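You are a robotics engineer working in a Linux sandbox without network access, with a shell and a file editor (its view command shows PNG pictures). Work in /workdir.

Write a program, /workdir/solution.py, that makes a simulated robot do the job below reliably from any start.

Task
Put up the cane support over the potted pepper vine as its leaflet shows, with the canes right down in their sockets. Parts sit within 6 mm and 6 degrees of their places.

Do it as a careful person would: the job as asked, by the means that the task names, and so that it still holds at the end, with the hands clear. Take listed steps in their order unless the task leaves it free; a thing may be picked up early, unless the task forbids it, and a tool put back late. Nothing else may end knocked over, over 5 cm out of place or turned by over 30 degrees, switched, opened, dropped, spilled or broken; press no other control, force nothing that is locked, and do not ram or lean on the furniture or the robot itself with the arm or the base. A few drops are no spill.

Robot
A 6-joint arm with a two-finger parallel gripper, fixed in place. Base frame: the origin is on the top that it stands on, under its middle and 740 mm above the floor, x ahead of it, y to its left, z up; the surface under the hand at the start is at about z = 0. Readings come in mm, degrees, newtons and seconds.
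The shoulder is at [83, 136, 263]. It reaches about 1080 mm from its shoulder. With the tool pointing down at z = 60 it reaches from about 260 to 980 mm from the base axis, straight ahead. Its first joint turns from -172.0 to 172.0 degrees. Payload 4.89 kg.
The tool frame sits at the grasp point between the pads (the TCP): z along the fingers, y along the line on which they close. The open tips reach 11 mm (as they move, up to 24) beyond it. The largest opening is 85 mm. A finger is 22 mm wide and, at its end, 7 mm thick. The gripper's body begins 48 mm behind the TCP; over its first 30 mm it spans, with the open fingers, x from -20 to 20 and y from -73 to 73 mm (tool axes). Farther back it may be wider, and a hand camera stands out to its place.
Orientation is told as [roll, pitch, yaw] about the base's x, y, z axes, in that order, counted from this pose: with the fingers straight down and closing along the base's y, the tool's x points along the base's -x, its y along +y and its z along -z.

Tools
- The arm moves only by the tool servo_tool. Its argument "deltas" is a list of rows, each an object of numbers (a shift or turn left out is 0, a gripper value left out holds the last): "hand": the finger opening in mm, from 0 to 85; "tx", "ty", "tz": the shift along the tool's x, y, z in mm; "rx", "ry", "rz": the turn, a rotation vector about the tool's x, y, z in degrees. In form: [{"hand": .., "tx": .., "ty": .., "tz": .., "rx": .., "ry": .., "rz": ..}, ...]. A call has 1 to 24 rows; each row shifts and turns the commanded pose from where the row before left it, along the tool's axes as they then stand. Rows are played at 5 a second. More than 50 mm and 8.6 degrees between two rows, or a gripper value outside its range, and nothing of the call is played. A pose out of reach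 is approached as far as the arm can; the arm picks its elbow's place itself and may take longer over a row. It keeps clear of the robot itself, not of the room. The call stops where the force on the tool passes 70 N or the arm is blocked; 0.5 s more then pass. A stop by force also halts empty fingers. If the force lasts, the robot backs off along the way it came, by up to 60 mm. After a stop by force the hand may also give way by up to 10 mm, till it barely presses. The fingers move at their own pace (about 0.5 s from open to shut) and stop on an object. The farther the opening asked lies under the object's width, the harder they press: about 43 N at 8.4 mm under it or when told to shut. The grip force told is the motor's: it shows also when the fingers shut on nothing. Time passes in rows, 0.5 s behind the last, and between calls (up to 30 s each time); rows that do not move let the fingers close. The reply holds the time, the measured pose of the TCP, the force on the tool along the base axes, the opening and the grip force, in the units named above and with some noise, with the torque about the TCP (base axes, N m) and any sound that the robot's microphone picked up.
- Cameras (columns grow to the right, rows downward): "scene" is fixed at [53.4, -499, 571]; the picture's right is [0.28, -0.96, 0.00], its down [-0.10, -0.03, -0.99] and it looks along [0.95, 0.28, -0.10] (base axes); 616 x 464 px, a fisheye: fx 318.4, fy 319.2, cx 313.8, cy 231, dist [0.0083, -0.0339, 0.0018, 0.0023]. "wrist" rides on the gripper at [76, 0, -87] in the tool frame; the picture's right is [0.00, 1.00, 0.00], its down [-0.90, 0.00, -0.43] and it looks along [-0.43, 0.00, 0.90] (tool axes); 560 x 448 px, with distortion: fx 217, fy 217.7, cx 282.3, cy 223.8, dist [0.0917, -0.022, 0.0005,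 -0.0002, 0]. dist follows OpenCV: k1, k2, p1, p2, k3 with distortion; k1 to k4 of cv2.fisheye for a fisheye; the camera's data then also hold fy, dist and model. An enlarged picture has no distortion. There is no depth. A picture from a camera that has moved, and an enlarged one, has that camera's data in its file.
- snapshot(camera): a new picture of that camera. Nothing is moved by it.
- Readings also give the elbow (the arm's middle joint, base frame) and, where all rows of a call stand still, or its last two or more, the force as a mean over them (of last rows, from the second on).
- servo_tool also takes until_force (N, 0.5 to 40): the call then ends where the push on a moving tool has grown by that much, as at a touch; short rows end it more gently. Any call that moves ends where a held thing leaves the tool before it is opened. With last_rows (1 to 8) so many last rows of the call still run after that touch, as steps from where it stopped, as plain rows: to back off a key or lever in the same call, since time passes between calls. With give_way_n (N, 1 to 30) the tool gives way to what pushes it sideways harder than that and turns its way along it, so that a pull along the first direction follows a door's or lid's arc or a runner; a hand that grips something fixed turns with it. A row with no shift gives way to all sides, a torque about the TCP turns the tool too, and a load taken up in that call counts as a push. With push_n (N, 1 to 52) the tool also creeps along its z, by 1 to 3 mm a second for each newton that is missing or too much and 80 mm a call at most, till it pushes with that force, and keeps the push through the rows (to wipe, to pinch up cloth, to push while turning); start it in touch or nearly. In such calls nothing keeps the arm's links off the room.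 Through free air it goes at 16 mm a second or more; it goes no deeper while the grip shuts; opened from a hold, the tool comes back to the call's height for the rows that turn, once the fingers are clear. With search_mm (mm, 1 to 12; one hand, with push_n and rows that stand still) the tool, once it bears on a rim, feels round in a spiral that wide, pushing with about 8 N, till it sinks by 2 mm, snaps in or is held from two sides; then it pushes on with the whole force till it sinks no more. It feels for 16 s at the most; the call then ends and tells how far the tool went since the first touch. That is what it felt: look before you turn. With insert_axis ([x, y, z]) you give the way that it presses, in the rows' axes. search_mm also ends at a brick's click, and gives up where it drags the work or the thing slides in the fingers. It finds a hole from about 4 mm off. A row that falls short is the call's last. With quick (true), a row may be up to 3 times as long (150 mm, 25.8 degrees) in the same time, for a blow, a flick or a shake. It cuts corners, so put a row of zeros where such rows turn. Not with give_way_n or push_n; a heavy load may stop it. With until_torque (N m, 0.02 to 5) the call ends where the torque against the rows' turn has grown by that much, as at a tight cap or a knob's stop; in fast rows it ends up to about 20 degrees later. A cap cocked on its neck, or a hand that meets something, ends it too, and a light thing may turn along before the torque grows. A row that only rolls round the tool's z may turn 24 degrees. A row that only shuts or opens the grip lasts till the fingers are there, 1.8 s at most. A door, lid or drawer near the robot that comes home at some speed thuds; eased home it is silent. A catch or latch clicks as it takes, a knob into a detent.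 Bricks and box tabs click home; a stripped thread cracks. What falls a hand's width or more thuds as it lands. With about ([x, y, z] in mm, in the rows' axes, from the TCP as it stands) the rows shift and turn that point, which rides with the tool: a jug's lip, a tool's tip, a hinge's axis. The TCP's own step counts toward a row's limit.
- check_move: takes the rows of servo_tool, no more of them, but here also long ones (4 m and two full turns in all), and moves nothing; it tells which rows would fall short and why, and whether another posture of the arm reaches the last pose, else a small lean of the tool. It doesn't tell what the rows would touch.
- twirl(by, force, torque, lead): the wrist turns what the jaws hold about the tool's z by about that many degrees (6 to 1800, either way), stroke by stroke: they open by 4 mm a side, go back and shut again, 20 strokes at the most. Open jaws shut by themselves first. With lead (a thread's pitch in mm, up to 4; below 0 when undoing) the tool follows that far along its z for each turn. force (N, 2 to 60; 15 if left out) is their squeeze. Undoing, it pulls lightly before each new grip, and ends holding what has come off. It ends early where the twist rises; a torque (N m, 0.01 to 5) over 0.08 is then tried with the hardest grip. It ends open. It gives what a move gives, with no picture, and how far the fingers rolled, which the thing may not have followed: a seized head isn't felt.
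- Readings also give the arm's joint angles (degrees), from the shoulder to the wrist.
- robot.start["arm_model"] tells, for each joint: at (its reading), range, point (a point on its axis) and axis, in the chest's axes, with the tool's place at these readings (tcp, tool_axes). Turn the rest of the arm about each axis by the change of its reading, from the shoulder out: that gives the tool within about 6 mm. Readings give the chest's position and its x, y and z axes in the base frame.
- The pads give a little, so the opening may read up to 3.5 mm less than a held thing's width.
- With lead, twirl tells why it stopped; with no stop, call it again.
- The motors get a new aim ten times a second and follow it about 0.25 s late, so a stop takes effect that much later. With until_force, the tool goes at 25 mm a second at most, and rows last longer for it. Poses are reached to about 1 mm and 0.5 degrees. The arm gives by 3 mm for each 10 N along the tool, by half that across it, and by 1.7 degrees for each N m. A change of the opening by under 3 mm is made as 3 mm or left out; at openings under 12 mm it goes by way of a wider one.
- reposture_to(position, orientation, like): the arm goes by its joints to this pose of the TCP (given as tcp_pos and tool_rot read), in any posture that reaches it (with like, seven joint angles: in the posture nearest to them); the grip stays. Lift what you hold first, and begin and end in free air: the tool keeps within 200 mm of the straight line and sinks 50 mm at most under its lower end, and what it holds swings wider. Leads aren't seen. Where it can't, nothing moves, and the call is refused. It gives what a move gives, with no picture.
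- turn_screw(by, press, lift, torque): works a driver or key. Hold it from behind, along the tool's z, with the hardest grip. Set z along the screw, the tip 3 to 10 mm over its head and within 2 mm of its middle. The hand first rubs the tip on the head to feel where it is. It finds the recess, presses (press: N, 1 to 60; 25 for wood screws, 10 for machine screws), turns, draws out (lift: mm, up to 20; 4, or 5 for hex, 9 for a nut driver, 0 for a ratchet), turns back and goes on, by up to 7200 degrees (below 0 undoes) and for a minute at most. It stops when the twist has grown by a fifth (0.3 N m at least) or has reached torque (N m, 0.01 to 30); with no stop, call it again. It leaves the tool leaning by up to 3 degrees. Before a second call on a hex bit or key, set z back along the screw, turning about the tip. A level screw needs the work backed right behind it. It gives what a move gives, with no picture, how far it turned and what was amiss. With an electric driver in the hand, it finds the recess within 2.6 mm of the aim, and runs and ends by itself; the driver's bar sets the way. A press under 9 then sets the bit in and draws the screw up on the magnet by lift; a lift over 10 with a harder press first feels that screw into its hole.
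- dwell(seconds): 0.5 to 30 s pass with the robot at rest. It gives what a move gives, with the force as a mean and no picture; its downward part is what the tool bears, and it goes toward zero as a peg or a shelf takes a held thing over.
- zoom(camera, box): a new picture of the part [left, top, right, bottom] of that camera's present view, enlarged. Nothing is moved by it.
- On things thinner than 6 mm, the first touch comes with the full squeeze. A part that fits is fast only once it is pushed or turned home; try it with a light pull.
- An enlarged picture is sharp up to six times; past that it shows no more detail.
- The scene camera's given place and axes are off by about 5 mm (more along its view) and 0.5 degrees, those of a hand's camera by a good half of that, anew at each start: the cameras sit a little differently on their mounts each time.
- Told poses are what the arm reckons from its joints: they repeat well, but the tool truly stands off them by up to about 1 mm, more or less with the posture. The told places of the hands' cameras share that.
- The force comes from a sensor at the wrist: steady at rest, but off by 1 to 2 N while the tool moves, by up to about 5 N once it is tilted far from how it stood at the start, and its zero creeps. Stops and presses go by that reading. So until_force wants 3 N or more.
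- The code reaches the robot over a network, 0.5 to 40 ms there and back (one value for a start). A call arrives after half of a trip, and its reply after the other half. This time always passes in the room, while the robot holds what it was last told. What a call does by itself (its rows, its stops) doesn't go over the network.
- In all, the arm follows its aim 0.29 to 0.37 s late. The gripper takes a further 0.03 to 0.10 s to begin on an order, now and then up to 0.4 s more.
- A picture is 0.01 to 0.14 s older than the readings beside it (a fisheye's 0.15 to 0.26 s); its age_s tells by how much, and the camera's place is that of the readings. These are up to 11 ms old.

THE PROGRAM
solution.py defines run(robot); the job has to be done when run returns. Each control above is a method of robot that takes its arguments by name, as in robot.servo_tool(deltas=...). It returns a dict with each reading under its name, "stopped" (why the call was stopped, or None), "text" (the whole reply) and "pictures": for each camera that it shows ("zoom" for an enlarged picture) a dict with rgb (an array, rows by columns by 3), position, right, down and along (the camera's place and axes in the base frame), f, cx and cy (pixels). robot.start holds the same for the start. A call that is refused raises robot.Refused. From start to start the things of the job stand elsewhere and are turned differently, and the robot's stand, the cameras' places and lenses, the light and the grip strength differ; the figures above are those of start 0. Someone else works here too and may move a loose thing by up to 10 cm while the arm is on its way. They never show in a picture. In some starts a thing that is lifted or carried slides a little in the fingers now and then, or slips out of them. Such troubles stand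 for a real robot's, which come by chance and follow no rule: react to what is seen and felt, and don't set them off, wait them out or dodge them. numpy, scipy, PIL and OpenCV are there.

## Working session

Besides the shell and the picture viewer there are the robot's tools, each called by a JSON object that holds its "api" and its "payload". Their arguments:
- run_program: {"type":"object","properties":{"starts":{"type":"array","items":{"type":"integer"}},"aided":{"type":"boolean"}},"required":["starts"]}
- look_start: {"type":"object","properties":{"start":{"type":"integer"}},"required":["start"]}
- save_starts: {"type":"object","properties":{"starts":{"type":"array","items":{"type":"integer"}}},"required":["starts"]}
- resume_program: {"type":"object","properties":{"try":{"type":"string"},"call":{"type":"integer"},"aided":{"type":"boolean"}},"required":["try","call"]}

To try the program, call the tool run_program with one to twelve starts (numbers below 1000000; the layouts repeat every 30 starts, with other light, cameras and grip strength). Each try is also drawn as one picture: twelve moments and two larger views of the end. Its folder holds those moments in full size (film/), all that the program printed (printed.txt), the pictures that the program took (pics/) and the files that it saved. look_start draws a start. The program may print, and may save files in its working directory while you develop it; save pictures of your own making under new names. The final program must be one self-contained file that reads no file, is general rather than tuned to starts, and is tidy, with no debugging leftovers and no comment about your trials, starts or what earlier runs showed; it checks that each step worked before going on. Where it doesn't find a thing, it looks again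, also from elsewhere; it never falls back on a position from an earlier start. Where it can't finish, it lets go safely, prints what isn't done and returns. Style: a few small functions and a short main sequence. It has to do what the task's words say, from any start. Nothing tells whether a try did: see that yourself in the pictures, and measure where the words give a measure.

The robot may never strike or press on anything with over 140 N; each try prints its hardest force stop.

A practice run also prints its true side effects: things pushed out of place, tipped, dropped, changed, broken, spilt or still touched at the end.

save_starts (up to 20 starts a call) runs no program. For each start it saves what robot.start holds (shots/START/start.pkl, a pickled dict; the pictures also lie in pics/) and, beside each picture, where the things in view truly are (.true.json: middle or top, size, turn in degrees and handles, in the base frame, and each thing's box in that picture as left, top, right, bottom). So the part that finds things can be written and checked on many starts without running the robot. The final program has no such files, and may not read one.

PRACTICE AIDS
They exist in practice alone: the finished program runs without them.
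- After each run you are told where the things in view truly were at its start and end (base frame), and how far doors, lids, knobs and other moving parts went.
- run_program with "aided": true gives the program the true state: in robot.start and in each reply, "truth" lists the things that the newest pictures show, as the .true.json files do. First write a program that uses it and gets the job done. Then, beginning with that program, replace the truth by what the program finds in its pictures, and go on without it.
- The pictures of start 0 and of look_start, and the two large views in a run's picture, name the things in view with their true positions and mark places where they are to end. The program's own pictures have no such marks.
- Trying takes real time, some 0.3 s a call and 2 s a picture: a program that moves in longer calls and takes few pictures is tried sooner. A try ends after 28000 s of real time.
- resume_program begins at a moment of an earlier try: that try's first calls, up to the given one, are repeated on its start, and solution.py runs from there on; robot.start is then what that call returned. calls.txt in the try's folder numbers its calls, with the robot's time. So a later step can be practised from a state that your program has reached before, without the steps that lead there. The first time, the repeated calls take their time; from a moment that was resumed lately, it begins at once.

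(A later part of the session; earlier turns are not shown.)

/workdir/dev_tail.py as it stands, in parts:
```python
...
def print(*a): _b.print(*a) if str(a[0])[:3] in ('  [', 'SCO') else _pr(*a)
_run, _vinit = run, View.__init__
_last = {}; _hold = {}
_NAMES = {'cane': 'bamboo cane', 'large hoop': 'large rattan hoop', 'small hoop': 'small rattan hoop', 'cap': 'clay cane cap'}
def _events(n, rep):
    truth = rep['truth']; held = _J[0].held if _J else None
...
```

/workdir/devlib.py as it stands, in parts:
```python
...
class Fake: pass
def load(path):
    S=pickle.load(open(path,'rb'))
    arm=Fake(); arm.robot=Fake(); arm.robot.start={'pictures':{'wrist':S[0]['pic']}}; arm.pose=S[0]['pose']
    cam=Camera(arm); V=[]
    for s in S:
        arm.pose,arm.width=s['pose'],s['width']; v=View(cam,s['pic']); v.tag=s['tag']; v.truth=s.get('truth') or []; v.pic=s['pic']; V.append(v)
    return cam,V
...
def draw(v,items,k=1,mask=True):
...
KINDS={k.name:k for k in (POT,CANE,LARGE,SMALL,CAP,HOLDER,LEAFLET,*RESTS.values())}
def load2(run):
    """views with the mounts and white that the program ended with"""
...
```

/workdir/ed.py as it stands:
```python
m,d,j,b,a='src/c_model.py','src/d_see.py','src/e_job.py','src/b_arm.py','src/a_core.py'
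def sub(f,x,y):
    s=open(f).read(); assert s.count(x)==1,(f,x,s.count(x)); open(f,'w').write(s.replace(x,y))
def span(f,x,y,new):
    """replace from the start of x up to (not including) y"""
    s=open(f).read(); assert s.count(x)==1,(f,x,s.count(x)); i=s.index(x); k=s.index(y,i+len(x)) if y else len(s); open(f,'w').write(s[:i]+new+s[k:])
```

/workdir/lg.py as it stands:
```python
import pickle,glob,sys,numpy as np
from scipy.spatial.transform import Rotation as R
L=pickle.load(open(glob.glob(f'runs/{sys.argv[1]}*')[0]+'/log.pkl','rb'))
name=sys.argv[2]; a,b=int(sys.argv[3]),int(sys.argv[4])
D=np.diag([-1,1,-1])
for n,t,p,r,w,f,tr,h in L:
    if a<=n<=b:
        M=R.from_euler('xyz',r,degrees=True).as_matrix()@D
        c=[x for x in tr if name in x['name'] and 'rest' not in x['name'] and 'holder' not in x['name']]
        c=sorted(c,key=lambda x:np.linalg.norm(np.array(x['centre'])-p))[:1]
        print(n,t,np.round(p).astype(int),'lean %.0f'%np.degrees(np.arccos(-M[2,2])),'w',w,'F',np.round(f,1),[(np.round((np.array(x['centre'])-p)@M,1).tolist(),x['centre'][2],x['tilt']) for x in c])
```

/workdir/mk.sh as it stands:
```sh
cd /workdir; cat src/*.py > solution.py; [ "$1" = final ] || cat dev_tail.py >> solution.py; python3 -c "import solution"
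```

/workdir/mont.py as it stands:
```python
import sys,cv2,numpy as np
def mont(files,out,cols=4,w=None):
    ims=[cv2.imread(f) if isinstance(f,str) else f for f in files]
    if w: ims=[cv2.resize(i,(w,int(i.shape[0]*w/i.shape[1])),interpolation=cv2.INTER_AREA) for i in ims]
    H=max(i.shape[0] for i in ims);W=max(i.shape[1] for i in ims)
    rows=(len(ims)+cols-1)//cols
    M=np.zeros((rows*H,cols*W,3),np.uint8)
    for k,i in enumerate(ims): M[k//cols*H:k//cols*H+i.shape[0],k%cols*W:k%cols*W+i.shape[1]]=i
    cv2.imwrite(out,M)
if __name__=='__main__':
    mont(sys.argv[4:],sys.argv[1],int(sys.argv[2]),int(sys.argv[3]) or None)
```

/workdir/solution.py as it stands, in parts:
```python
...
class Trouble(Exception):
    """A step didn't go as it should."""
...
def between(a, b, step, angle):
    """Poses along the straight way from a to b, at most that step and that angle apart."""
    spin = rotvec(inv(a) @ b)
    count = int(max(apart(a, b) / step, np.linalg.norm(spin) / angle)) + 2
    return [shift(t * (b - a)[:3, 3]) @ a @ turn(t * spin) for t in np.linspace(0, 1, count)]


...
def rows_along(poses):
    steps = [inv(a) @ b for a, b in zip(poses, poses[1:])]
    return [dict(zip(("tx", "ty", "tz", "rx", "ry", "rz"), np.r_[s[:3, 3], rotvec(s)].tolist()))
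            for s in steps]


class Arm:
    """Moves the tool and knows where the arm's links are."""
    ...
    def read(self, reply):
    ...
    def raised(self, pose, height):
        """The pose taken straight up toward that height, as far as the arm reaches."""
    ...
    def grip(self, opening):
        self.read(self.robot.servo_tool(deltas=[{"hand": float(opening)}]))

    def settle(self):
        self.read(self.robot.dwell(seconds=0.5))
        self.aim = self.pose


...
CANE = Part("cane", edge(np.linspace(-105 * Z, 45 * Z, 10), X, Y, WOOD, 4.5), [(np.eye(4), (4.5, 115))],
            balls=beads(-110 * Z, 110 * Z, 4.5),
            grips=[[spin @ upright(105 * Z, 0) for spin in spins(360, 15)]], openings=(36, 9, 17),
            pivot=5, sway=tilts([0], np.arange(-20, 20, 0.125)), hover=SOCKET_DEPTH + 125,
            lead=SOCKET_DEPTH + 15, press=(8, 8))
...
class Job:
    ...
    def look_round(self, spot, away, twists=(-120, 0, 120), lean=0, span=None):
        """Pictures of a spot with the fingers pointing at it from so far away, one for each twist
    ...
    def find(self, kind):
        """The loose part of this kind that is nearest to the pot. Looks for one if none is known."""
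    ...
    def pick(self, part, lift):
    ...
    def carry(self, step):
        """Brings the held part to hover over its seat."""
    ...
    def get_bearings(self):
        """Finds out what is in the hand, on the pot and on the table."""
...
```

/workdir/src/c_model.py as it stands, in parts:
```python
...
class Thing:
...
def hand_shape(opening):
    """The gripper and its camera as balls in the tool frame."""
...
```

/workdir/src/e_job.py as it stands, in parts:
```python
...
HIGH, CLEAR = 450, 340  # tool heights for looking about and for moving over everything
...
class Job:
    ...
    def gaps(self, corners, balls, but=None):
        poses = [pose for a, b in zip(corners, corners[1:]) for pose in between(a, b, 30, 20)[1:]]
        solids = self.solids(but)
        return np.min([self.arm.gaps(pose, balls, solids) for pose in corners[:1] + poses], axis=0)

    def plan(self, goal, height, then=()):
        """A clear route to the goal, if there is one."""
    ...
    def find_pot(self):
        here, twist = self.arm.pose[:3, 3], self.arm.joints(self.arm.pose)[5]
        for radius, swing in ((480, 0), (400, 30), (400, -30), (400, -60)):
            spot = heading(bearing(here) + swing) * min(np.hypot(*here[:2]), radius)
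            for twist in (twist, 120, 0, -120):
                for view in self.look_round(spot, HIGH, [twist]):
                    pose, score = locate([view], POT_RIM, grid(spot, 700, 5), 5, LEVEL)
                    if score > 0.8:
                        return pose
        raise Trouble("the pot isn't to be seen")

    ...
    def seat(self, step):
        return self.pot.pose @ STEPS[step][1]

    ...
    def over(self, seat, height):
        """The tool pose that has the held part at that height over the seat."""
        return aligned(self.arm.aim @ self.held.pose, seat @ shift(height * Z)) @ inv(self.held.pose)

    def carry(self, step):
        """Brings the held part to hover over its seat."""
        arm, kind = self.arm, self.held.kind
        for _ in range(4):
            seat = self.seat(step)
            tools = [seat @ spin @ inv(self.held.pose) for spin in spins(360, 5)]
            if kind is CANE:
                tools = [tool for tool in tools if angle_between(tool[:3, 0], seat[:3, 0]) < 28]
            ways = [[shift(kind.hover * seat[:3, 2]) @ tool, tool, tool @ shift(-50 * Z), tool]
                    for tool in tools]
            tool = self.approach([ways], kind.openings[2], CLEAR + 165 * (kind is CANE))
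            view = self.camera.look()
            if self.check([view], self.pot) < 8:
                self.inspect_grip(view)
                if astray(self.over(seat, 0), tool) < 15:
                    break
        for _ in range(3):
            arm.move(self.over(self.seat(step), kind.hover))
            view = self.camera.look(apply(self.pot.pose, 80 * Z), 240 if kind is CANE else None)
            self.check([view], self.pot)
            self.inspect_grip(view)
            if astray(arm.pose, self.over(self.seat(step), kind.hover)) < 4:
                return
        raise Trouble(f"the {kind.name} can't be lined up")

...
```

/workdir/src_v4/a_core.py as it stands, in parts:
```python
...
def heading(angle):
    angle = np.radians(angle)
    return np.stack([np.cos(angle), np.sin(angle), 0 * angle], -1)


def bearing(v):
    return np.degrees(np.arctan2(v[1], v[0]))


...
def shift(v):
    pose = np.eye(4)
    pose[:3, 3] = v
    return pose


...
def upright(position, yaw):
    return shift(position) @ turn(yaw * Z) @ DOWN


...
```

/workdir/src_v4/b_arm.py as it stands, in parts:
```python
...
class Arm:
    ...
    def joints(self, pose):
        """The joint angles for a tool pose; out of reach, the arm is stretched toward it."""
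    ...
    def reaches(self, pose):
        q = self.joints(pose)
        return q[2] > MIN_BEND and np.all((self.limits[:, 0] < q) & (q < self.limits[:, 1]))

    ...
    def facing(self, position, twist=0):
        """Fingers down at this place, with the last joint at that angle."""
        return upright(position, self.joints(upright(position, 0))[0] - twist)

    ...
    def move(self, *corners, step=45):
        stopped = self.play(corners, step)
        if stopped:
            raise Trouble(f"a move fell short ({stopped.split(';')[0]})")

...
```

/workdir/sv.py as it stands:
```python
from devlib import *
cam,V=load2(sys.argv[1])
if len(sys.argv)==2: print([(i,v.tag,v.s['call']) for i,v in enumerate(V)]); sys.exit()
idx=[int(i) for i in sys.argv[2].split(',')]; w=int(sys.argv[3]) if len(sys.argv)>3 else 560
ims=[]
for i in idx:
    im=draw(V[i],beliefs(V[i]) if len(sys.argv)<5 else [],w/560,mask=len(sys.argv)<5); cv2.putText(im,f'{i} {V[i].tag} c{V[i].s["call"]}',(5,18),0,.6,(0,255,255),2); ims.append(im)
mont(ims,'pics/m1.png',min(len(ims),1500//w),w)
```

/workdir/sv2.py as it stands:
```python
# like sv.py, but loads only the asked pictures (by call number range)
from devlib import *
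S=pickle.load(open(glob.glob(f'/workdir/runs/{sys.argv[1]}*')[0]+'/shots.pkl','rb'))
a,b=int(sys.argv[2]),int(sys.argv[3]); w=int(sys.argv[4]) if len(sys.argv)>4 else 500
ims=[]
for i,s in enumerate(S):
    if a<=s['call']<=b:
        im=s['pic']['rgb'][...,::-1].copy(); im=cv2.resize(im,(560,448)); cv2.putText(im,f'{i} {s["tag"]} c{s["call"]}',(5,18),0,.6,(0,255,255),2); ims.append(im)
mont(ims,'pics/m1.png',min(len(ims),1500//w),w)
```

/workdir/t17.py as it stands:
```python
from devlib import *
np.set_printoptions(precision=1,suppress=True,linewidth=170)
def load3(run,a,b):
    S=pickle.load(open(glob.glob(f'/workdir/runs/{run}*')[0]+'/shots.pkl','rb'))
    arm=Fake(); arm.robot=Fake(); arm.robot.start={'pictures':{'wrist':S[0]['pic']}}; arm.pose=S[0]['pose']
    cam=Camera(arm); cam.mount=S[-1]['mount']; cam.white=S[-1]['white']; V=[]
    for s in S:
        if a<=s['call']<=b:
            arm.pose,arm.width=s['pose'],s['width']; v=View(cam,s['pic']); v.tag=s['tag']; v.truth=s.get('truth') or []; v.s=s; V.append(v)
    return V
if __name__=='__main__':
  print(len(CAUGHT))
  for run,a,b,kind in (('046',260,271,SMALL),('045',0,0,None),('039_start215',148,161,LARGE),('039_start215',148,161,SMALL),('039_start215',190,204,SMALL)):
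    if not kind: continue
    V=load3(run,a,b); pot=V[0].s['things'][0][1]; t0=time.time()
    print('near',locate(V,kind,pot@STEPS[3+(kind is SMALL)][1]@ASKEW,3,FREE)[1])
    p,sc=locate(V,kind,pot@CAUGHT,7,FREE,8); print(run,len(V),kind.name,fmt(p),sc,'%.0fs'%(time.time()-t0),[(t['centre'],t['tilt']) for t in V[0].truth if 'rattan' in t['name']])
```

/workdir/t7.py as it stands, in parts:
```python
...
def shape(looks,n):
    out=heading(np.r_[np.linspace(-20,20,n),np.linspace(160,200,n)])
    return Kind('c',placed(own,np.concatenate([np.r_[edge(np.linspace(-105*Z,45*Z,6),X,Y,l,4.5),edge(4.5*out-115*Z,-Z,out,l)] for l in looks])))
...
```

```bash
cd /workdir && python3 lg.py 055_start260 large 196 210; python3 lg.py 055_start258 small 262 306; python3 sv2.py 055_start258 268 290 370
```

```text
196 300.5 [ 424 -344  340] lean 23 w 8.6 F [-0.8  0.7 -1.8] [([0.2, 44.0, 35.6], 324.0, 1)]
197 301.5 [ 424 -344  340] lean 23 w 8.6 F [-0.9  0.4 -2.4] [([0.3, 43.9, 35.7], 324.0, 2)]
199 302.4 [ 421 -342  296] lean 22 w 8.6 F [-0.7  0.  -1.7] [([0.7, 43.7, 35.8], 279.0, 0)]
200 303.5 [ 421 -342  296] lean 22 w 8.6 F [-0.6  0.1 -1.7] [([0.6, 43.6, 35.9], 279.0, 0)]
202 304.4 [ 421 -340  292] lean 23 w 8.6 F [-0.4  0.2 -1.9] [([0.3, 43.5, 35.5], 277.0, 1)]
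203 309.9 [ 422 -340  198] lean 23 w 8.6 F [-0.3  0.2 -2.2] [([0.7, 43.8, 36.6], 182.0, 1)]
204 312.4 [ 422 -340  163] lean 23 w 8.6 F [-0.6  0.  -1.6] [([0.2, 43.9, 35.9], 147.0, 1)]
205 313.4 [ 422 -340  163] lean 23 w 8.6 F [-0.5  0.  -1.8] [([1.0, 43.6, 35.9], 147.0, 1)]
206 315.4 [ 421 -341  142] lean 23 w 8.6 F [ 0.7 -0.4 -2.1] [([0.1, 46.5, 24.9], 137.0, 15)]
207 316.5 [ 421 -341  141] lean 23 w 16.8 F [-0.6  0.2 -1.8] [([0.7, 44.1, 27.7], 133.0, 10)]
208 317.9 [ 439 -349  187] lean 23 w 16.8 F [-0.4  0.2 -2. ] [([1.3, 44.1, 78.1], 133.0, 10)]
209 319.6 [ 438 -350  340] lean 23 w 16.8 F [ 0.   0.3 -2.3] [([5.4, -16.7, 218.3], 133.0, 10)]
210 320.8 [ 438 -350  340] lean 23 w 84.6 F [-0.4  0.2 -2.2] [([5.3, -16.9, 218.0], 133.0, 10)]
262 385.6 [ 643 -444  341] lean 23 w 85.1 F [-0.6  0.7 -0.4] [([0.2, -63.1, 326.0], 16.0, 0)]
263 386.9 [ 643 -444  340] lean 23 w 19.1 F [-0.7  0.7 -0.7] [([-0.0, -63.1, 325.7], 16.0, 0)]
264 387.9 [ 643 -444  340] lean 23 w 19.1 F [-0.7  0.6 -0.6] [([-0.0, -63.1, 325.7], 16.0, 0)]
266 389.8 [ 643 -444   96] lean 23 w 19.1 F [-0.4  1.  -0.3] [([-0.3, 32.4, 101.1], 16.0, 0)]
267 390.8 [ 643 -444   97] lean 23 w 19.1 F [-0.2  0.8 -0.3] [([-0.3, 32.7, 101.3], 16.0, 0)]
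269 391.7 [ 632 -438   69] lean 23 w 19.1 F [-0.5  0.6 -0.5] [([-1.0, 31.4, 71.4], 16.0, 0)]
270 394.6 [ 619 -430   32] lean 23 w 19.1 F [-0.3  1.1 -0.3] [([-0.7, 31.7, 31.3], 16.0, 0)]
271 395.6 [ 619 -430   32] lean 23 w 9.2 F [-0.2  1.   0.1] [([-0.7, 31.7, 31.3], 16.0, 0)]
272 396.6 [ 619 -430   32] lean 23 w 9.2 F [-0.3  0.9 -0.1] [([-0.7, 31.7, 31.3], 16.0, 0)]
273 397.4 [ 619 -430   32] lean 23 w 9.2 F [-0.2  1.1  0. ] [([-0.7, 31.7, 31.3], 16.0, 0)]
274 399.1 [ 618 -431   92] lean 23 w 9.2 F [-0.2  1.1 -1.3] [([-0.8, 31.4, 31.2], 76.0, 0)]
276 402.9 [ 375 -397  339] lean 23 w 9.2 F [ 0.   0.9 -0.8] [([-0.5, 30.9, 31.5], 322.0, 1)]
277 403.9 [ 375 -397  339] lean 23 w 9.2 F [ 0.1  0.6 -0.9] [([-0.5, 31.2, 31.7], 322.0, 1)]
279 404.9 [ 376 -396  295] lean 24 w 9.2 F [-0.5  0.8 -0.7] [([-0.4, 31.5, 31.3], 279.0, 0)]
280 405.9 [ 375 -396  295] lean 24 w 9.2 F [-0.6  0.8 -0.6] [([-0.4, 31.3, 31.2], 279.0, 0)]
282 406.9 [ 376 -398  299] lean 21 w 9.2 F [-0.6  0.9 -1.1] [([-0.3, 30.8, 31.5], 281.0, 2)]
283 407.9 [ 376 -398  299] lean 21 w 9.2 F [-0.4  0.8 -1.1] [([-0.3, 30.7, 31.7], 281.0, 2)]
285 408.9 [ 375 -396  295] lean 23 w 9.2 F [-0.6  1.2 -0.5] [([-1.0, 31.4, 31.2], 279.0, 1)]
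286 409.9 [ 375 -396  295] lean 23 w 9.2 F [-0.6  1.1 -0.5] [([-1.1, 31.0, 32.0], 278.0, 1)]
288 411.1 [ 375 -396  295] lean 23 w 9.2 F [-0.6  1.2 -0.4] [([-1.1, 31.0, 32.0], 278.0, 1)]
290 412.8 [ 378 -395  340] lean 21 w 9.2 F [-0.5  0.7 -0.9] [([-0.4, 30.4, 31.7], 321.0, 2)]
291 413.8 [ 378 -395  340] lean 21 w 9.2 F [-0.5  0.8 -0.9] [([-0.4, 30.4, 31.7], 321.0, 2)]
293 414.7 [ 377 -394  294] lean 24 w 9.2 F [-0.3  0.7 -0.3] [([-0.9, 31.1, 31.6], 278.0, 0)]
294 415.7 [ 377 -394  294] lean 24 w 9.2 F [-0.5  0.8  0. ] [([-1.0, 31.2, 31.3], 278.0, 0)]
296 416.7 [ 378 -395  300] lean 22 w 9.2 F [-0.5  0.9 -0.5] [([-0.1, 30.5, 31.4], 282.0, 2)]
297 417.7 [ 378 -396  300] lean 22 w 9.2 F [-0.2  0.8 -0.9] [([-0.4, 30.3, 31.5], 282.0, 2)]
299 418.7 [ 376 -393  295] lean 23 w 9.2 F [-0.4  0.7 -0.6] [([-0.7, 30.9, 31.2], 278.0, 1)]
300 419.7 [ 376 -393  294] lean 23 w 9.2 F [-0.2  0.6 -0.3] [([-0.5, 30.9, 31.1], 278.0, 1)]
302 420.6 [ 376 -393  295] lean 24 w 9.2 F [-0.4  0.8 -0.3] [([-0.4, 30.4, 31.6], 278.0, 0)]
303 424.9 [ 376 -394  223] lean 24 w 9.2 F [-0.4  1.  -0.3] [([-1.2, 30.7, 31.5], 207.0, 0)]
304 425.9 [ 376 -394  224] lean 24 w 9.2 F [-0.3  1.2  0. ] [([-1.1, 30.7, 31.6], 207.0, 0)]
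305 427.7 [ 377 -393  204] lean 24 w 9.2 F [ 0.  -0.2  0.6] [([-0.9, 30.7, 32.0], 187.0, 1)]
306 428.8 [ 377 -393  204] lean 24 w 16.8 F [-0.3  1.  -0.2] [([0.1, 30.7, 30.8], 188.0, 1)]
```

View /workdir/pics/m1.png

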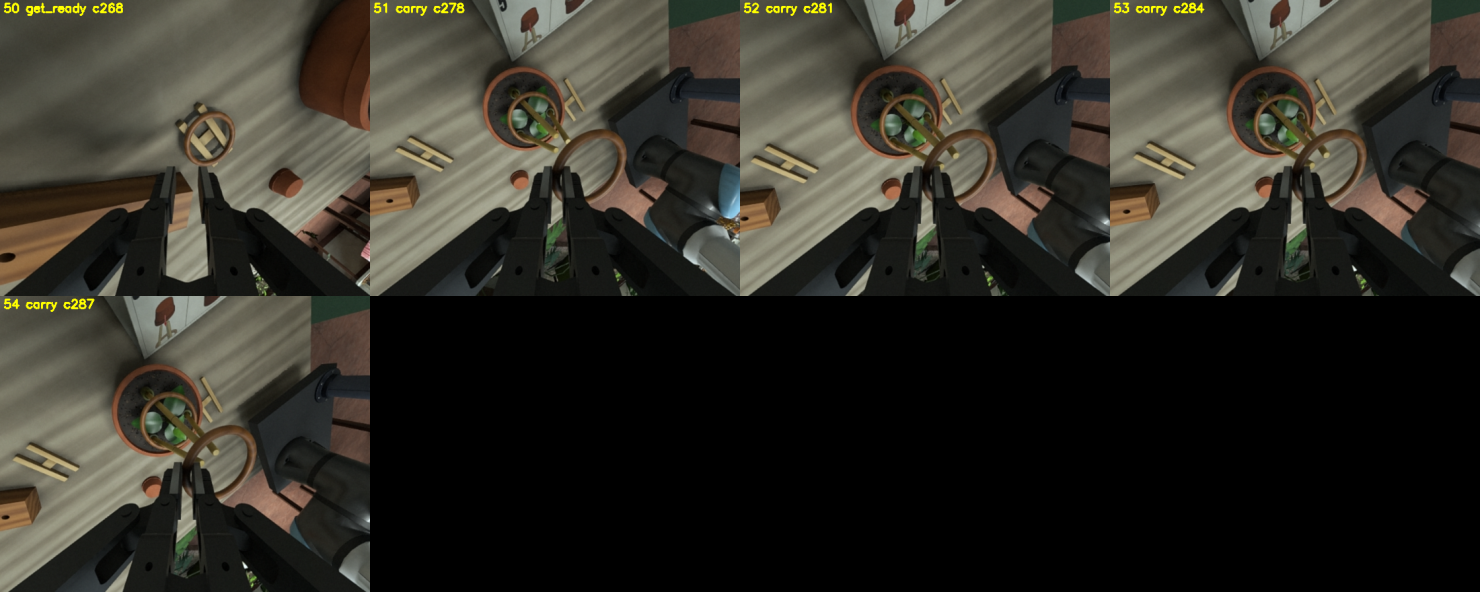

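```bash
cd /workdir && sed -n 1,30p t24.py; cat > t29.py <<'EOF'
from devlib import *
np.set_printoptions(precision=0, suppress=True, linewidth=200)
st=pickle.load(open('shots/259/start.pkl','rb'))
r=Fake(); r.start=st; st.setdefault('stopped',None)
job=Job(r); arm=job.arm; balls=hand_shape(85)
print('hub',arm.hub)
print('mast gap of the goal; columns bearing', list(range(-120,61,15)))
for rad in (400,440,480,550,650,780):
    print(rad, np.array([job.gaps([arm.facing(heading(b)*rad+HIGH*Z,0)],balls)[2] for b in range(-120,61,15)]))
L=pickle.load(open('layouts.pkl','rb'))
print(type(L), (list(L.items())[0] if isinstance(L,dict) else L[0]))
EOF
python3 t29.py | cut -c1-700
```

```text
from t17 import *
import json
from multiprocessing import Pool
def layout(n):
    T={}
    for f in glob.glob(f'shots/{n}/pics/*.true.json'):
        d=json.load(open(f)); d=d if isinstance(d,list) else d.get('things',d)
        for t in d: T[(t['name'],tuple(t['centre']))]=t
    return list(T.values())
def P(t,z=None):
    c=np.array(t['centre'],float)
    if z is not None: c[2]=z
    return shift(c)@turn(t['yaw']*Z)
class Stop(Exception): pass
def one(a):
    n,seed=a; rng=np.random.default_rng(seed*100+n); T=pickle.load(open('layouts.pkl','rb'))[n]
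    rob=Fake(); rob.start=pickle.load(open(f'shots/{n}/start.pkl','rb')); rob.check_move=lambda **k:{}; job=Job(rob); arm=job.arm
    K={'pepper vine pot':(POT,0),'large rattan hoop':(LARGE,15.5),'small rattan hoop':(SMALL,15.5),'clay cane cap':(CAP,16.5),'cane holder':(HOLDER,22.5),'pepper vine support leaflet':(LEAFLET,0),'large hoop rest':(RESTS[LARGE],0),'small hoop rest':(RESTS[SMALL],0),'bamboo cane':(CANE,120)}
    th=[Thing(KINDS[k],p) for k,p in T]; job.things=th
    if len(th)<11: return (n,'incomplete',len(th))
    job.pot=job.known(POT)[0]; mv=job.pot if seed%2 else job.known(CAP)[0]; R=93 if mv is job.pot else 30; old=mv.pose
    for _ in range(200):
        d=rng.uniform(50,70 if mv is job.pot else 100)*heading(rng.uniform(0,360)); mv.pose=shift(d)@old
        pts=mv.pose[:3,3]*[1,1,0]+np.array([[0,0,10],[0,0,30]])
        if min(distance(s,pts).min() for s in job.solids(mv)[1:])>R+6: break
    else: return None
    def mvv(*c,**k): arm.aim=arm.pose=c[-1]
    arm.move=mvv; out=[]
    for step,(kind,_) in enumerate(STEPS):
        part=min(job.known(kind),key=lambda p:apart(p.pose,job.pot.pose)); job.held=None; arm.width=85
hub [ 60.   0. 263.]
mast gap of the goal; columns bearing [-120, -105, -90, -75, -60, -45, -30, -15, 0, 15, 30, 45, 60]
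400 [-35. -61. -38.  11.  59.  96. 123. 127. 127.  99.  54.   8. -12.]
440 [-37. -75. -31.  19.  66. 102. 127. 127. 124.  94.  56.  31.  28.]
480 [-46. -75. -22.  27.  72. 107. 127. 127. 122.  95.  73.  63.  69.]
550 [-49. -61. -12.  38.  81. 113. 127. 127. 127. 122. 122. 127. 127.]
650 [-60. -53.  -1.  48.  89. 118. 127. 127. 127. 127. 127. 127. 127.]
780 [ 34.  36.  54.  94. 127. 127. 127. 127. 127. 127. 127. 127. 127.]
<class 'dict'> (20, [('pot', array([[   1.,   -1.,    0.,  372.],
       [   1.,    1.,    0., -321.],
       [   0.,    0.,    1.,    0.],
       [   0.,    0.,    0.,    1.]])), ('leaflet', array([[  -1.,   -0.,    0.,   84.],
       [   0.,   -1.,    0., -580.],
       [   0.,    0.,    1.,    0.],
       [   0.,    0.,    0.,    1.]])), ('holder', array([[   1.,   -0.,    0.,  701.],
       [   0.,    1.,    0., -285.],
       [   0.,    0.,    1.,   22.],
       [   0.,    0.,    0.,    1.]])), ('cane', array([[   1.,   -0.,    0.,  702.],
       [   0.,    1.,    0., -350.],
       [   0.,    0.,    1.,  120.],
       [   0.,    0.,    0.,    1.]])), ('cane', array([[   1.,   -0.,    0.,  701.],
       [   0.,    1.,    0., -285.],
       [   0.,    0.,    1.,  120.],
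       [   0.,    0.,    0.,    1.]])), ('cane', array([[   1.,   -0.,    0.,  700.],
       [   0.,    1.,    0., -221.],
       [   0.,    0.,    1.,  120.],
       [   0.,    0.,    0.,    1.]])), ('large hoop', array([[   1.,    0.,    0.,  168.],
       [   0.,    1.,    0., -369.],
       [   0.,    0.,    1.,   16.],
       [   0.,    0.,    0.,    1.]])), ('small hoop', array([[   1.,    0.,    0.,  584.],
       [   0.,    1.,    0., -344.],
       [   0.,    0.,    1.,   16.],
       [   0.,    0.,    0.,    1.]])), ('cap', array([[   1.,    0.,    0.,  522.],
       [   0.,    1.,    0., -146.],
       [   0.,    0.,    1.,   16.],
       [   0.,    0.,    0.,    1.]])), ('large rest', array([[  -1.,   -0.,    0.,  168.],
       [   0.,   -1.,    0., -369.],
       [   0.,    0.,    1.,    0.],
       [   0.,    0.,    0.,    1.]])), ('small rest', array([[   1.,    0.,    0.,  585.],
       [  -0.,    1.,    0., -344.],
       [   0.,    0.,    1.,    0.],
       [   0.,    0.,    0.,    1.]]))])
```

```bash
cd /workdir && cat > e14.py <<'EOF'
from ed import *
span(j, '        here, twist = self.arm.pose[:3, 3]', '            for twist in (twist, 120', '''        own, twist = bearing(self.arm.pose[:3, 3]), self.arm.joints(self.arm.pose)[5]
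        for spot in 460 * heading(sorted(range(-60, 61, 30), key=lambda angle: abs(angle - own))):
''')
sub(j, '''        for _ in range(3):
            arm.move(self.over(self.seat(step), kind.hover))''', '''        for allowed in (4, 4, 6):
            arm.move(self.over(self.seat(step), kind.hover))''')
sub(j, 'kind.hover)) < 4:\n                return', 'kind.hover)) < allowed:\n                return')
EOF
python3 e14.py && cat > t30.py <<'EOF'
from devlib import *
from multiprocessing import Pool
np.set_printoptions(precision=0, suppress=True, linewidth=200)
LAY=pickle.load(open('layouts.pkl','rb'))
def one(seed):
    rng=np.random.default_rng(seed)
    st=pickle.load(open('shots/259/start.pkl','rb')); r=Fake(); r.start=st; st.setdefault('stopped',None); r.check_move=lambda **k:{}
    job=Job(r); arm=job.arm; balls=hand_shape(85)
    n=rng.choice(list(LAY)); leaf=[Thing(KINDS[k],p) for k,p in LAY[n] if k in('leaflet',)]
    for _ in range(100):
        p=upright(heading(rng.uniform(-125,70))*rng.uniform(400,820)+rng.uniform(270,400)*Z,0)
        job.things=leaf
        g=job.gaps([p],balls)
        if arm.reaches(p) and g.min()>-8 and g[3:5].min()>20: break
    arm.aim=arm.pose=p; job.things=[]
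    own, twist = bearing(p[:3, 3]), arm.joints(p)[5]
    for i,spot in enumerate(460 * heading(sorted(range(-60, 61, 30), key=lambda angle: abs(angle - own)))):
        for tw in (twist,120,0,-120):
            goal = arm.facing(spot, tw) @ shift(-HIGH * Z)
            route=arm.reaches(goal) and job.plan(goal,CLEAR)
            if route:
                job.things=leaf
                return own,np.hypot(*p[:2,3]),i,job.gaps([p]+route,balls)[3:5].min(),g[2]
    return own,np.hypot(*p[:2,3]),-1,0,g[2]
with Pool(8) as P: R=np.array(P.map(one,range(600)))
print('first spot',np.unique(R[:,2],return_counts=True)); print(R[R[:,2]!=0]); print('wall',R[(R[:,3]<15)&(R[:,2]>=0)])
EOF
nproc; time python3 t30.py
```

```text
2
first spot (array([0., 1.]), array([598,   2]))
[[-113.  813.    1.  428.   42.]
 [-106.  800.    1.  187.   36.]]
wall []
real	0m12.971s
user	0m24.458s
sys	0m0.461s
```

```bash
cd /workdir && cat > exp7.py <<'EOF'

# drop each cane at a random point of the first part of its way, and look at it
_rng = np.random.default_rng(); _armed = []; _play = Arm.play
def _play2(self, corners, step=45, **guard):
    if not _armed: return _play(self, corners, step, **guard)
    _armed.pop(); poses = [self.aim]
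    for corner in corners: poses += between(poses[-1], corner, step, 8)[1:]
    rows = rows_along(poses)[:24]
    k = int(_rng.integers(1, len(rows))); rows[k]['hand'] = 19.
    self.read(self.robot.servo_tool(deltas=rows[:k + 3])); self.settle(); self.grip(0)
    raise Trouble('dropped at %s' % poses[k][:3, 3].round(0))
Arm.play = _play2
def _canes(job): return [t for t in job.arm.robot.truth if t['name'] == 'bamboo cane']
def _run(robot):
    job = Job(robot); arm = job.arm
    for _ in range(2):
        try: job.get_bearings(); break
        except Trouble: pass
    old = []
    for step in range(3):
        try:
            job.pick(job.find(CANE), 60); _armed.append(1); job.carry(step)
        except Trouble as e: msg = str(e)
        job.held = None; _armed[:] = []
        arm.move(arm.raised(arm.aim, CLEAR)); arm.grip(85)
        job.look_round(job.pot.pose[:3, 3], HIGH)
        new = [t for t in _canes(job) if t['tilt'] > 3 and all(np.linalg.norm(np.subtract(t['centre'], o)) > 8 for o in old)]
        print(msg, [(t['centre'], t['tilt'], t['yaw']) for t in new])
        for t in new[:1]:
            if t['centre'][2] > 0: job.look_round(np.array(t['centre']), 240, lean=25, span=330)
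        old += [t['centre'] for t in new]
_score = lambda t: None
_ev = _events
def _events(n, rep):
    global print
    p, print = print, lambda *a: p(*a) if 'EVENT' in a[0] else None
    _ev(n, rep); print = p
EOF
sh mk.sh && cat exp7.py >> solution.py
```

```text
(no output)
```

{"api": "run_program", "payload": {"starts": [259,268,269,270,271,272,273,274], "aided": true}}

```text
start 259: the program ran to its end; ended at 223 s after 155 calls; force stops 0; side effects: none; picture: runs/058_start259/film.png
truly, at the start (base frame, mm): pepper vine pot middle [301.0, -479.0, 84.0], turned -85.0 degrees; bamboo cane middle [319.0, -145.0, 120.0], turned -101.0 degrees; bamboo cane middle [383.0, -157.0, 120.0], turned -101.0 degrees; bamboo cane middle [446.0, -169.0, 120.0], turned -101.0 degrees; large rattan hoop middle [313.0, -699.0, 16.0], turned -97.0 degrees; small rattan hoop middle [478.0, -393.0, 16.0], turned -119.0 degrees; clay cane cap middle [149.0, -448.0, 17.0], turned 5.0 degrees
truly, at the end (base frame, mm): pepper vine pot middle [301.0, -479.0, 84.0], turned -85.0 degrees; bamboo cane middle [431.0, -367.0, 21.0], turned 14.0 degrees; bamboo cane middle [224.0, -299.0, 5.0], turned -46.0 degrees; bamboo cane middle [425.0, -165.0, 149.0], turned -91.0 degrees; large rattan hoop middle [313.0, -699.0, 16.0], turned -97.0 degrees; small rattan hoop middle [478.0, -393.0, 16.0], turned -119.0 degrees; clay cane cap middle [149.0, -448.0, 17.0], turned 5.0 degrees; cane holder middle [383.0, -157.0, 23.0], turned -100.0 degrees; small hoop rest middle [478.0, -393.0, 6.0], turned -119.0 degrees
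  [51] STOP stopped in row 12: the held thing left the tool; the commanded pose is [340.5, -389.4, 509.9] 0.0
  [67] dropped at [ 307. -447.  508.] [([224.0, -299.0, 5.0], 90, -46.0)]
  [104] dropped at [ 339. -269.  534.] [([431.0, -367.0, 21.0], 81, 14.0)]
  [145] dropped at [ 447. -169.  461.] [([425.0, -165.0, 149.0], 12, -91.0)]

start 268: the program ran to its end; ended at 258 s after 186 calls; force stops 0; side effects: none; picture: runs/058_start268/film.png
truly, at the start (base frame, mm): pepper vine pot middle [420.0, -352.0, 84.0], turned -169.0 degrees; bamboo cane middle [706.0, -163.0, 120.0], turned 166.0 degrees; bamboo cane middle [690.0, -226.0, 120.0], turned 166.0 degrees; bamboo cane middle [674.0, -289.0, 120.0], turned 166.0 degrees; large rattan hoop middle [228.0, -281.0, 16.0], turned -173.0 degrees; small rattan hoop middle [601.0, -431.0, 16.0], turned -180.0 degrees; clay cane cap middle [698.0, -455.0, 17.0], turned 40.0 degrees; small hoop rest middle [601.0, -431.0, 6.0], turned -180.0 degrees; large hoop rest middle [228.0, -281.0, 6.0], turned -173.0 degrees; pepper vine support leaflet middle [192.0, -580.0, 133.0], turned 178.0 degrees; cane holder middle [690.0, -226.0, 23.0], turned 166.0 degrees
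truly, at the end (base frame, mm): pepper vine pot middle [474.0, -390.0, 84.0], turned -170.0 degrees; bamboo cane middle [576.0, -281.0, 56.0], turned 65.0 degrees; bamboo cane middle [541.0, -375.0, 186.0], turned -180.0 degrees; bamboo cane middle [472.0, -503.0, 5.0], turned 77.0 degrees; large rattan hoop middle [228.0, -281.0, 16.0], turned -173.0 degrees; small rattan hoop middle [601.0, -431.0, 16.0], turned -180.0 degrees; clay cane cap middle [698.0, -455.0, 17.0], turned 40.0 degrees; small hoop rest middle [601.0, -431.0, 6.0], turned -180.0 degrees; cane holder middle [690.0, -226.0, 23.0], turned 166.0 degrees; large hoop rest middle [228.0, -281.0, 6.0], turned -173.0 degrees
  [19] EVENT pepper vine pot [ 420. -352.   84.] -> [ 474. -390.   84.] yaw -169.0 -170.0 tilt 0
  [90] dropped at [ 543. -374.  508.] [([472.0, -503.0, 5.0], 90, 77.0)]
  [130] dropped at [ 553. -361.  504.] [([540.0, -374.0, 186.0], 17, -179.0)]
  [174] dropped at [ 686. -194.  508.] [([576.0, -281.0, 56.0], 62, 65.0)]

start 269: the program ran to its end; ended at 219 s after 170 calls; force stops 0; side effects: none; picture: runs/058_start269/film.png
truly, at the start (base frame, mm): pepper vine pot middle [469.0, -266.0, 84.0], turned 175.0 degrees; bamboo cane middle [762.0, -188.0, 120.0], turned -150.0 degrees; bamboo cane middle [795.0, -244.0, 120.0], turned -150.0 degrees; bamboo cane middle [827.0, -300.0, 120.0], turned -150.0 degrees; large rattan hoop middle [266.0, -316.0, 16.0], turned -149.0 degrees; small rattan hoop middle [554.0, -440.0, 16.0], turned 178.0 degrees; clay cane cap middle [585.0, -55.0, 17.0], turned 48.0 degrees; pepper vine support leaflet middle [228.0, -530.0, 133.0], turned -177.0 degrees; large hoop rest middle [266.0, -316.0, 6.0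], turned -149.0 degrees
truly, at the end (base frame, mm): pepper vine pot middle [565.0, -240.0, 84.0], turned 176.0 degrees; bamboo cane middle [663.0, -219.0, 103.0], turned -120.0 degrees; bamboo cane middle [758.0, -390.0, 5.0], turned -143.0 degrees; bamboo cane middle [827.0, -299.0, 120.0], turned -161.0 degrees; large rattan hoop middle [266.0, -316.0, 16.0], turned -149.0 degrees; small rattan hoop middle [554.0, -440.0, 16.0], turned 178.0 degrees; clay cane cap middle [585.0, -55.0, 17.0], turned 48.0 degrees
  [19] EVENT pepper vine pot [ 469. -266.   84.] -> [ 525. -250.   84.] yaw 175.0 176.0 tilt 0
  [20] EVENT pepper vine pot [ 525. -250.   84.] -> [ 565. -240.   84.] yaw 176.0 176.0 tilt 0
  [90] dropped at [ 762. -188.  417.] [([663.0, -219.0, 103.0], 61, -119.0)]
  [134] dropped at [ 784. -248.  478.] [([758.0, -390.0, 5.0], 90, -143.0)]
  [170] dropped at [ 827. -300.  385.] []

start 270: the program ran to its end; ended at 182 s after 137 calls; force stops 0; side effects: none; picture: runs/058_start270/film.png
truly, at the start (base frame, mm): pepper vine pot middle [468.0, -354.0, 84.0], turned -180.0 degrees; bamboo cane middle [741.0, -224.0, 120.0], turned -171.0 degrees; bamboo cane middle [751.0, -288.0, 120.0], turned -171.0 degrees; bamboo cane middle [762.0, -352.0, 120.0], turned -171.0 degrees; large rattan hoop middle [288.0, -385.0, 16.0], turned -151.0 degrees; small rattan hoop middle [643.0, -416.0, 16.0], turned 174.0 degrees; clay cane cap middle [572.0, -207.0, 17.0], turned -38.0 degrees
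truly, at the end (base frame, mm): pepper vine pot middle [468.0, -354.0, 84.0], turned -180.0 degrees; bamboo cane middle [740.0, -227.0, 120.0], turned 178.0 degrees; bamboo cane middle [578.0, -345.0, 5.0], turned 140.0 degrees; bamboo cane middle [762.0, -352.0, 120.0], turned 178.0 degrees; large rattan hoop middle [288.0, -385.0, 16.0], turned -151.0 degrees; small rattan hoop middle [643.0, -416.0, 16.0], turned 174.0 degrees; clay cane cap middle [572.0, -207.0, 17.0], turned -38.0 degrees
  [61] dropped at [ 724. -310.  513.] [([578.0, -345.0, 5.0], 90, 140.0)]
  [105] dropped at [ 763. -350.  328.] []
  [137] dropped at [ 741. -224.  505.] []

start 271: the program ran to its end; ended at 214 s after 152 calls; force stops 0; side effects: none; picture: runs/058_start271/film.png
truly, at the start (base frame, mm): pepper vine pot middle [329.0, -287.0, 84.0], turned -179.0 degrees; bamboo cane middle [609.0, -123.0, 120.0], turned 178.0 degrees; bamboo cane middle [606.0, -188.0, 120.0], turned 178.0 degrees; bamboo cane middle [604.0, -253.0, 120.0], turned 178.0 degrees; large rattan hoop middle [148.0, -274.0, 16.0], turned -151.0 degrees; small rattan hoop middle [354.0, -478.0, 16.0], turned 151.0 degrees; clay cane cap middle [378.0, -74.0, 17.0], turned -138.0 degrees; cane holder middle [607.0, -188.0, 23.0], turned 178.0 degrees
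truly, at the end (base frame, mm): pepper vine pot middle [329.0, -287.0, 84.0], turned -179.0 degrees; bamboo cane middle [609.0, -122.0, 120.0], turned 167.0 degrees; bamboo cane middle [576.0, -334.0, 5.0], turned 63.0 degrees; bamboo cane middle [390.0, -378.0, 5.0], turned 130.0 degrees; large rattan hoop middle [148.0, -274.0, 16.0], turned -151.0 degrees; small rattan hoop middle [354.0, -478.0, 16.0], turned 151.0 degrees; clay cane cap middle [378.0, -74.0, 17.0], turned -138.0 degrees
  [62] dropped at [ 498. -297.  516.] [([390.0, -378.0, 5.0], 90, 130.0)]
  [108] dropped at [ 478. -267.  508.] [([576.0, -334.0, 5.0], 90, 63.0)]
  [152] dropped at [ 610. -122.  461.] []

start 272: the program ran to its end; ended at 240 s after 164 calls; force stops 0; side effects: none; picture: runs/058_start272/film.png
truly, at the start (base frame, mm): pepper vine pot middle [419.0, -311.0, 84.0], turned 174.0 degrees; bamboo cane middle [631.0, -119.0, 120.0], turned -132.0 degrees; bamboo cane middle [679.0, -163.0, 120.0], turned -132.0 degrees; bamboo cane middle [727.0, -207.0, 120.0], turned -132.0 degrees; large rattan hoop middle [215.0, -312.0, 16.0], turned 165.0 degrees; small rattan hoop middle [496.0, -478.0, 16.0], turned -155.0 degrees; clay cane cap middle [514.0, -129.0, 17.0], turned 73.0 degrees; large hoop rest middle [215.0, -312.0, 6.0], turned 165.0 degrees; small hoop rest middle [496.0, -478.0, 6.0], turned -155.0 degrees; pepper vine support leaflet middle [153.0, -528.0, 133.0], turned 179.0 degrees
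truly, at the end (base frame, mm): pepper vine pot middle [419.0, -311.0, 84.0], turned 174.0 degrees; bamboo cane middle [611.0, -297.0, 4.0], turned 140.0 degrees; bamboo cane middle [585.0, -365.0, 12.0], turned 39.0 degrees; bamboo cane middle [498.0, -162.0, 4.0], turned 42.0 degrees; large rattan hoop middle [215.0, -312.0, 16.0], turned 165.0 degrees; small rattan hoop middle [496.0, -478.0, 16.0], turned -155.0 degrees; clay cane cap middle [514.0, -129.0, 17.0], turned 73.0 degrees; cane holder middle [679.0, -163.0, 23.0], turned -132.0 degrees; small hoop rest middle [496.0, -478.0, 6.0], turned -155.0 degrees; large hoop rest middle [215.0, -312.0, 6.0], turned 165.0 degrees; pepper vine support leaflet middle [153.0, -528.0, 133.0], turned 179.0 degrees
  [61] dropped at [ 514. -252.  510.] [([612.0, -298.0, 5.0], 90, 140.0)]
  [105] dropped at [ 510. -295.  506.] [([585.0, -365.0, 12.0], 86, 39.0)]
  [150] dropped at [ 488. -291.  521.] [([498.0, -162.0, 4.0], 90, 42.0)]

start 273: the program ran to its end; ended at 225 s after 159 calls; force stops 0; side effects: none; picture: runs/058_start273/film.png
truly, at the start (base frame, mm): pepper vine pot middle [417.0, -353.0, 84.0], turned -178.0 degrees; bamboo cane middle [716.0, -322.0, 120.0], turned -174.0 degrees; bamboo cane middle [723.0, -387.0, 120.0], turned -174.0 degrees; bamboo cane middle [730.0, -452.0, 120.0], turned -174.0 degrees; large rattan hoop middle [220.0, -395.0, 16.0], turned -176.0 degrees; small rattan hoop middle [574.0, -462.0, 16.0], turned 168.0 degrees; clay cane cap middle [611.0, -262.0, 17.0], turned 6.0 degrees; pepper vine support leaflet middle [144.0, -573.0, 133.0], turned 179.0 degrees; large hoop rest middle [220.0, -395.0, 6.0], turned -176.0 degrees
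truly, at the end (base frame, mm): pepper vine pot middle [417.0, -353.0, 84.0], turned -178.0 degrees; bamboo cane middle [517.0, -417.0, 4.0], turned 117.0 degrees; bamboo cane middle [645.0, -434.0, 10.0], turned -136.0 degrees; bamboo cane middle [568.0, -359.0, 12.0], turned -105.0 degrees; large rattan hoop middle [220.0, -395.0, 16.0], turned -176.0 degrees; small rattan hoop middle [579.0, -508.0, 11.0], turned 117.0 degrees; clay cane cap middle [611.0, -262.0, 17.0], turned 6.0 degrees; small hoop rest middle [579.0, -463.0, 6.0], turned 172.0 degrees; cane holder middle [724.0, -387.0, 23.0], turned -174.0 degrees; large hoop rest middle [220.0, -395.0, 6.0], turned -176.0 degrees
  [61] dropped at [ 630. -364.  522.] [([517.0, -417.0, 5.0], 90, 117.0)]
  [106] dropped at [ 512. -386.  510.] [([645.0, -434.0, 10.0], 87, -136.0)]
  [131] EVENT small rattan hoop [ 575. -463.   16.] -> [ 579. -506.   14.] yaw 170.0 121.0 tilt 16
  [147] dropped at [ 501. -384.  520.] [([568.0, -359.0, 12.0], 86, -105.0)]
  [149] EVENT small hoop rest [ 574. -462.    6.] -> [ 579. -463.    6.] yaw 168.0 172.0 tilt 0

start 274: the program ran to its end; ended at 206 s after 147 calls; force stops 0; side effects: none; picture: runs/058_start274/film.png
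truly, at the start (base frame, mm): pepper vine pot middle [464.0, -341.0, 84.0], turned -178.0 degrees; bamboo cane middle [759.0, -245.0, 120.0], turned 173.0 degrees; bamboo cane middle [751.0, -310.0, 120.0], turned 173.0 degrees; bamboo cane middle [743.0, -374.0, 120.0], turned 173.0 degrees; large rattan hoop middle [282.0, -319.0, 16.0], turned -177.0 degrees; small rattan hoop middle [579.0, -515.0, 16.0], turned -157.0 degrees; clay cane cap middle [570.0, -118.0, 17.0], turned 168.0 degrees
truly, at the end (base frame, mm): pepper vine pot middle [464.0, -341.0, 84.0], turned -178.0 degrees; bamboo cane middle [522.0, -257.0, 5.0], turned -128.0 degrees; bamboo cane middle [752.0, -310.0, 120.0], turned 161.0 degrees; bamboo cane middle [459.0, -421.0, 5.0], turned -79.0 degrees; large rattan hoop middle [282.0, -319.0, 16.0], turned -177.0 degrees; small rattan hoop middle [579.0, -515.0, 16.0], turned -157.0 degrees; clay cane cap middle [570.0, -118.0, 17.0], turned 168.0 degrees; small hoop rest middle [579.0, -515.0, 6.0], turned -157.0 degrees; large hoop rest middle [282.0, -319.0, 6.0], turned -177.0 degrees; cane holder middle [752.0, -310.0, 23.0], turned 173.0 degrees; pepper vine support leaflet middle [230.0, -572.0, 133.0], turned -180.0 degrees
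  [61] dropped at [ 580. -397.  516.] [([459.0, -421.0, 5.0], 90, -79.0)]
  [101] dropped at [ 751. -310.  327.] []
  [133] dropped at [ 637. -309.  532.] [([522.0, -257.0, 5.0], 90, -128.0)]
```

```bash
cd /workdir && cat t17.py | head -20; cat > t31.py <<'EOF'
from devlib import *
ims=[]
for run,calls in (('058_start274',(50,62)),('058_start268',(163,175)),('058_start273',(95,107))):
    cam,V=load2(run)
    vs=[v for v in V[1:] if calls[0]<=v.s['call']<=calls[1]]
    v=vs[-2]; ims.append(draw(v,[],1)); H=v.hidden.shape[0]
    ims.append(cv2.cvtColor(np.clip(np.nan_to_num(v.layers[4*H:5*H])*600,0,255).astype(np.uint8),cv2.COLOR_GRAY2BGR))
    v=[v for v in V[1:] if v.s['call']>calls[1]][0]; ims.append(cv2.resize(draw(v,[],1),(560,448)))
mont(ims,'pics/m1.png',3,500)
EOF
python3 t31.py
```

```text
from devlib import *
np.set_printoptions(precision=1,suppress=True,linewidth=170)
def load3(run,a,b):
    S=pickle.load(open(glob.glob(f'/workdir/runs/{run}*')[0]+'/shots.pkl','rb'))
    arm=Fake(); arm.robot=Fake(); arm.robot.start={'pictures':{'wrist':S[0]['pic']}}; arm.pose=S[0]['pose']
    cam=Camera(arm); cam.mount=S[-1]['mount']; cam.white=S[-1]['white']; V=[]
    for s in S:
        if a<=s['call']<=b:
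            arm.pose,arm.width=s['pose'],s['width']; v=View(cam,s['pic']); v.tag=s['tag']; v.truth=s.get('truth') or []; v.s=s; V.append(v)
    return V
if __name__=='__main__':
  print(len(CAUGHT))
  for run,a,b,kind in (('046',260,271,SMALL),('045',0,0,None),('039_start215',148,161,LARGE),('039_start215',148,161,SMALL),('039_start215',190,204,SMALL)):
    if not kind: continue
    V=load3(run,a,b); pot=V[0].s['things'][0][1]; t0=time.time()
    print('near',locate(V,kind,pot@STEPS[3+(kind is SMALL)][1]@ASKEW,3,FREE)[1])
    p,sc=locate(V,kind,pot@CAUGHT,7,FREE,8); print(run,len(V),kind.name,fmt(p),sc,'%.0fs'%(time.time()-t0),[(t['centre'],t['tilt']) for t in V[0].truth if 'rattan' in t['name']])
```

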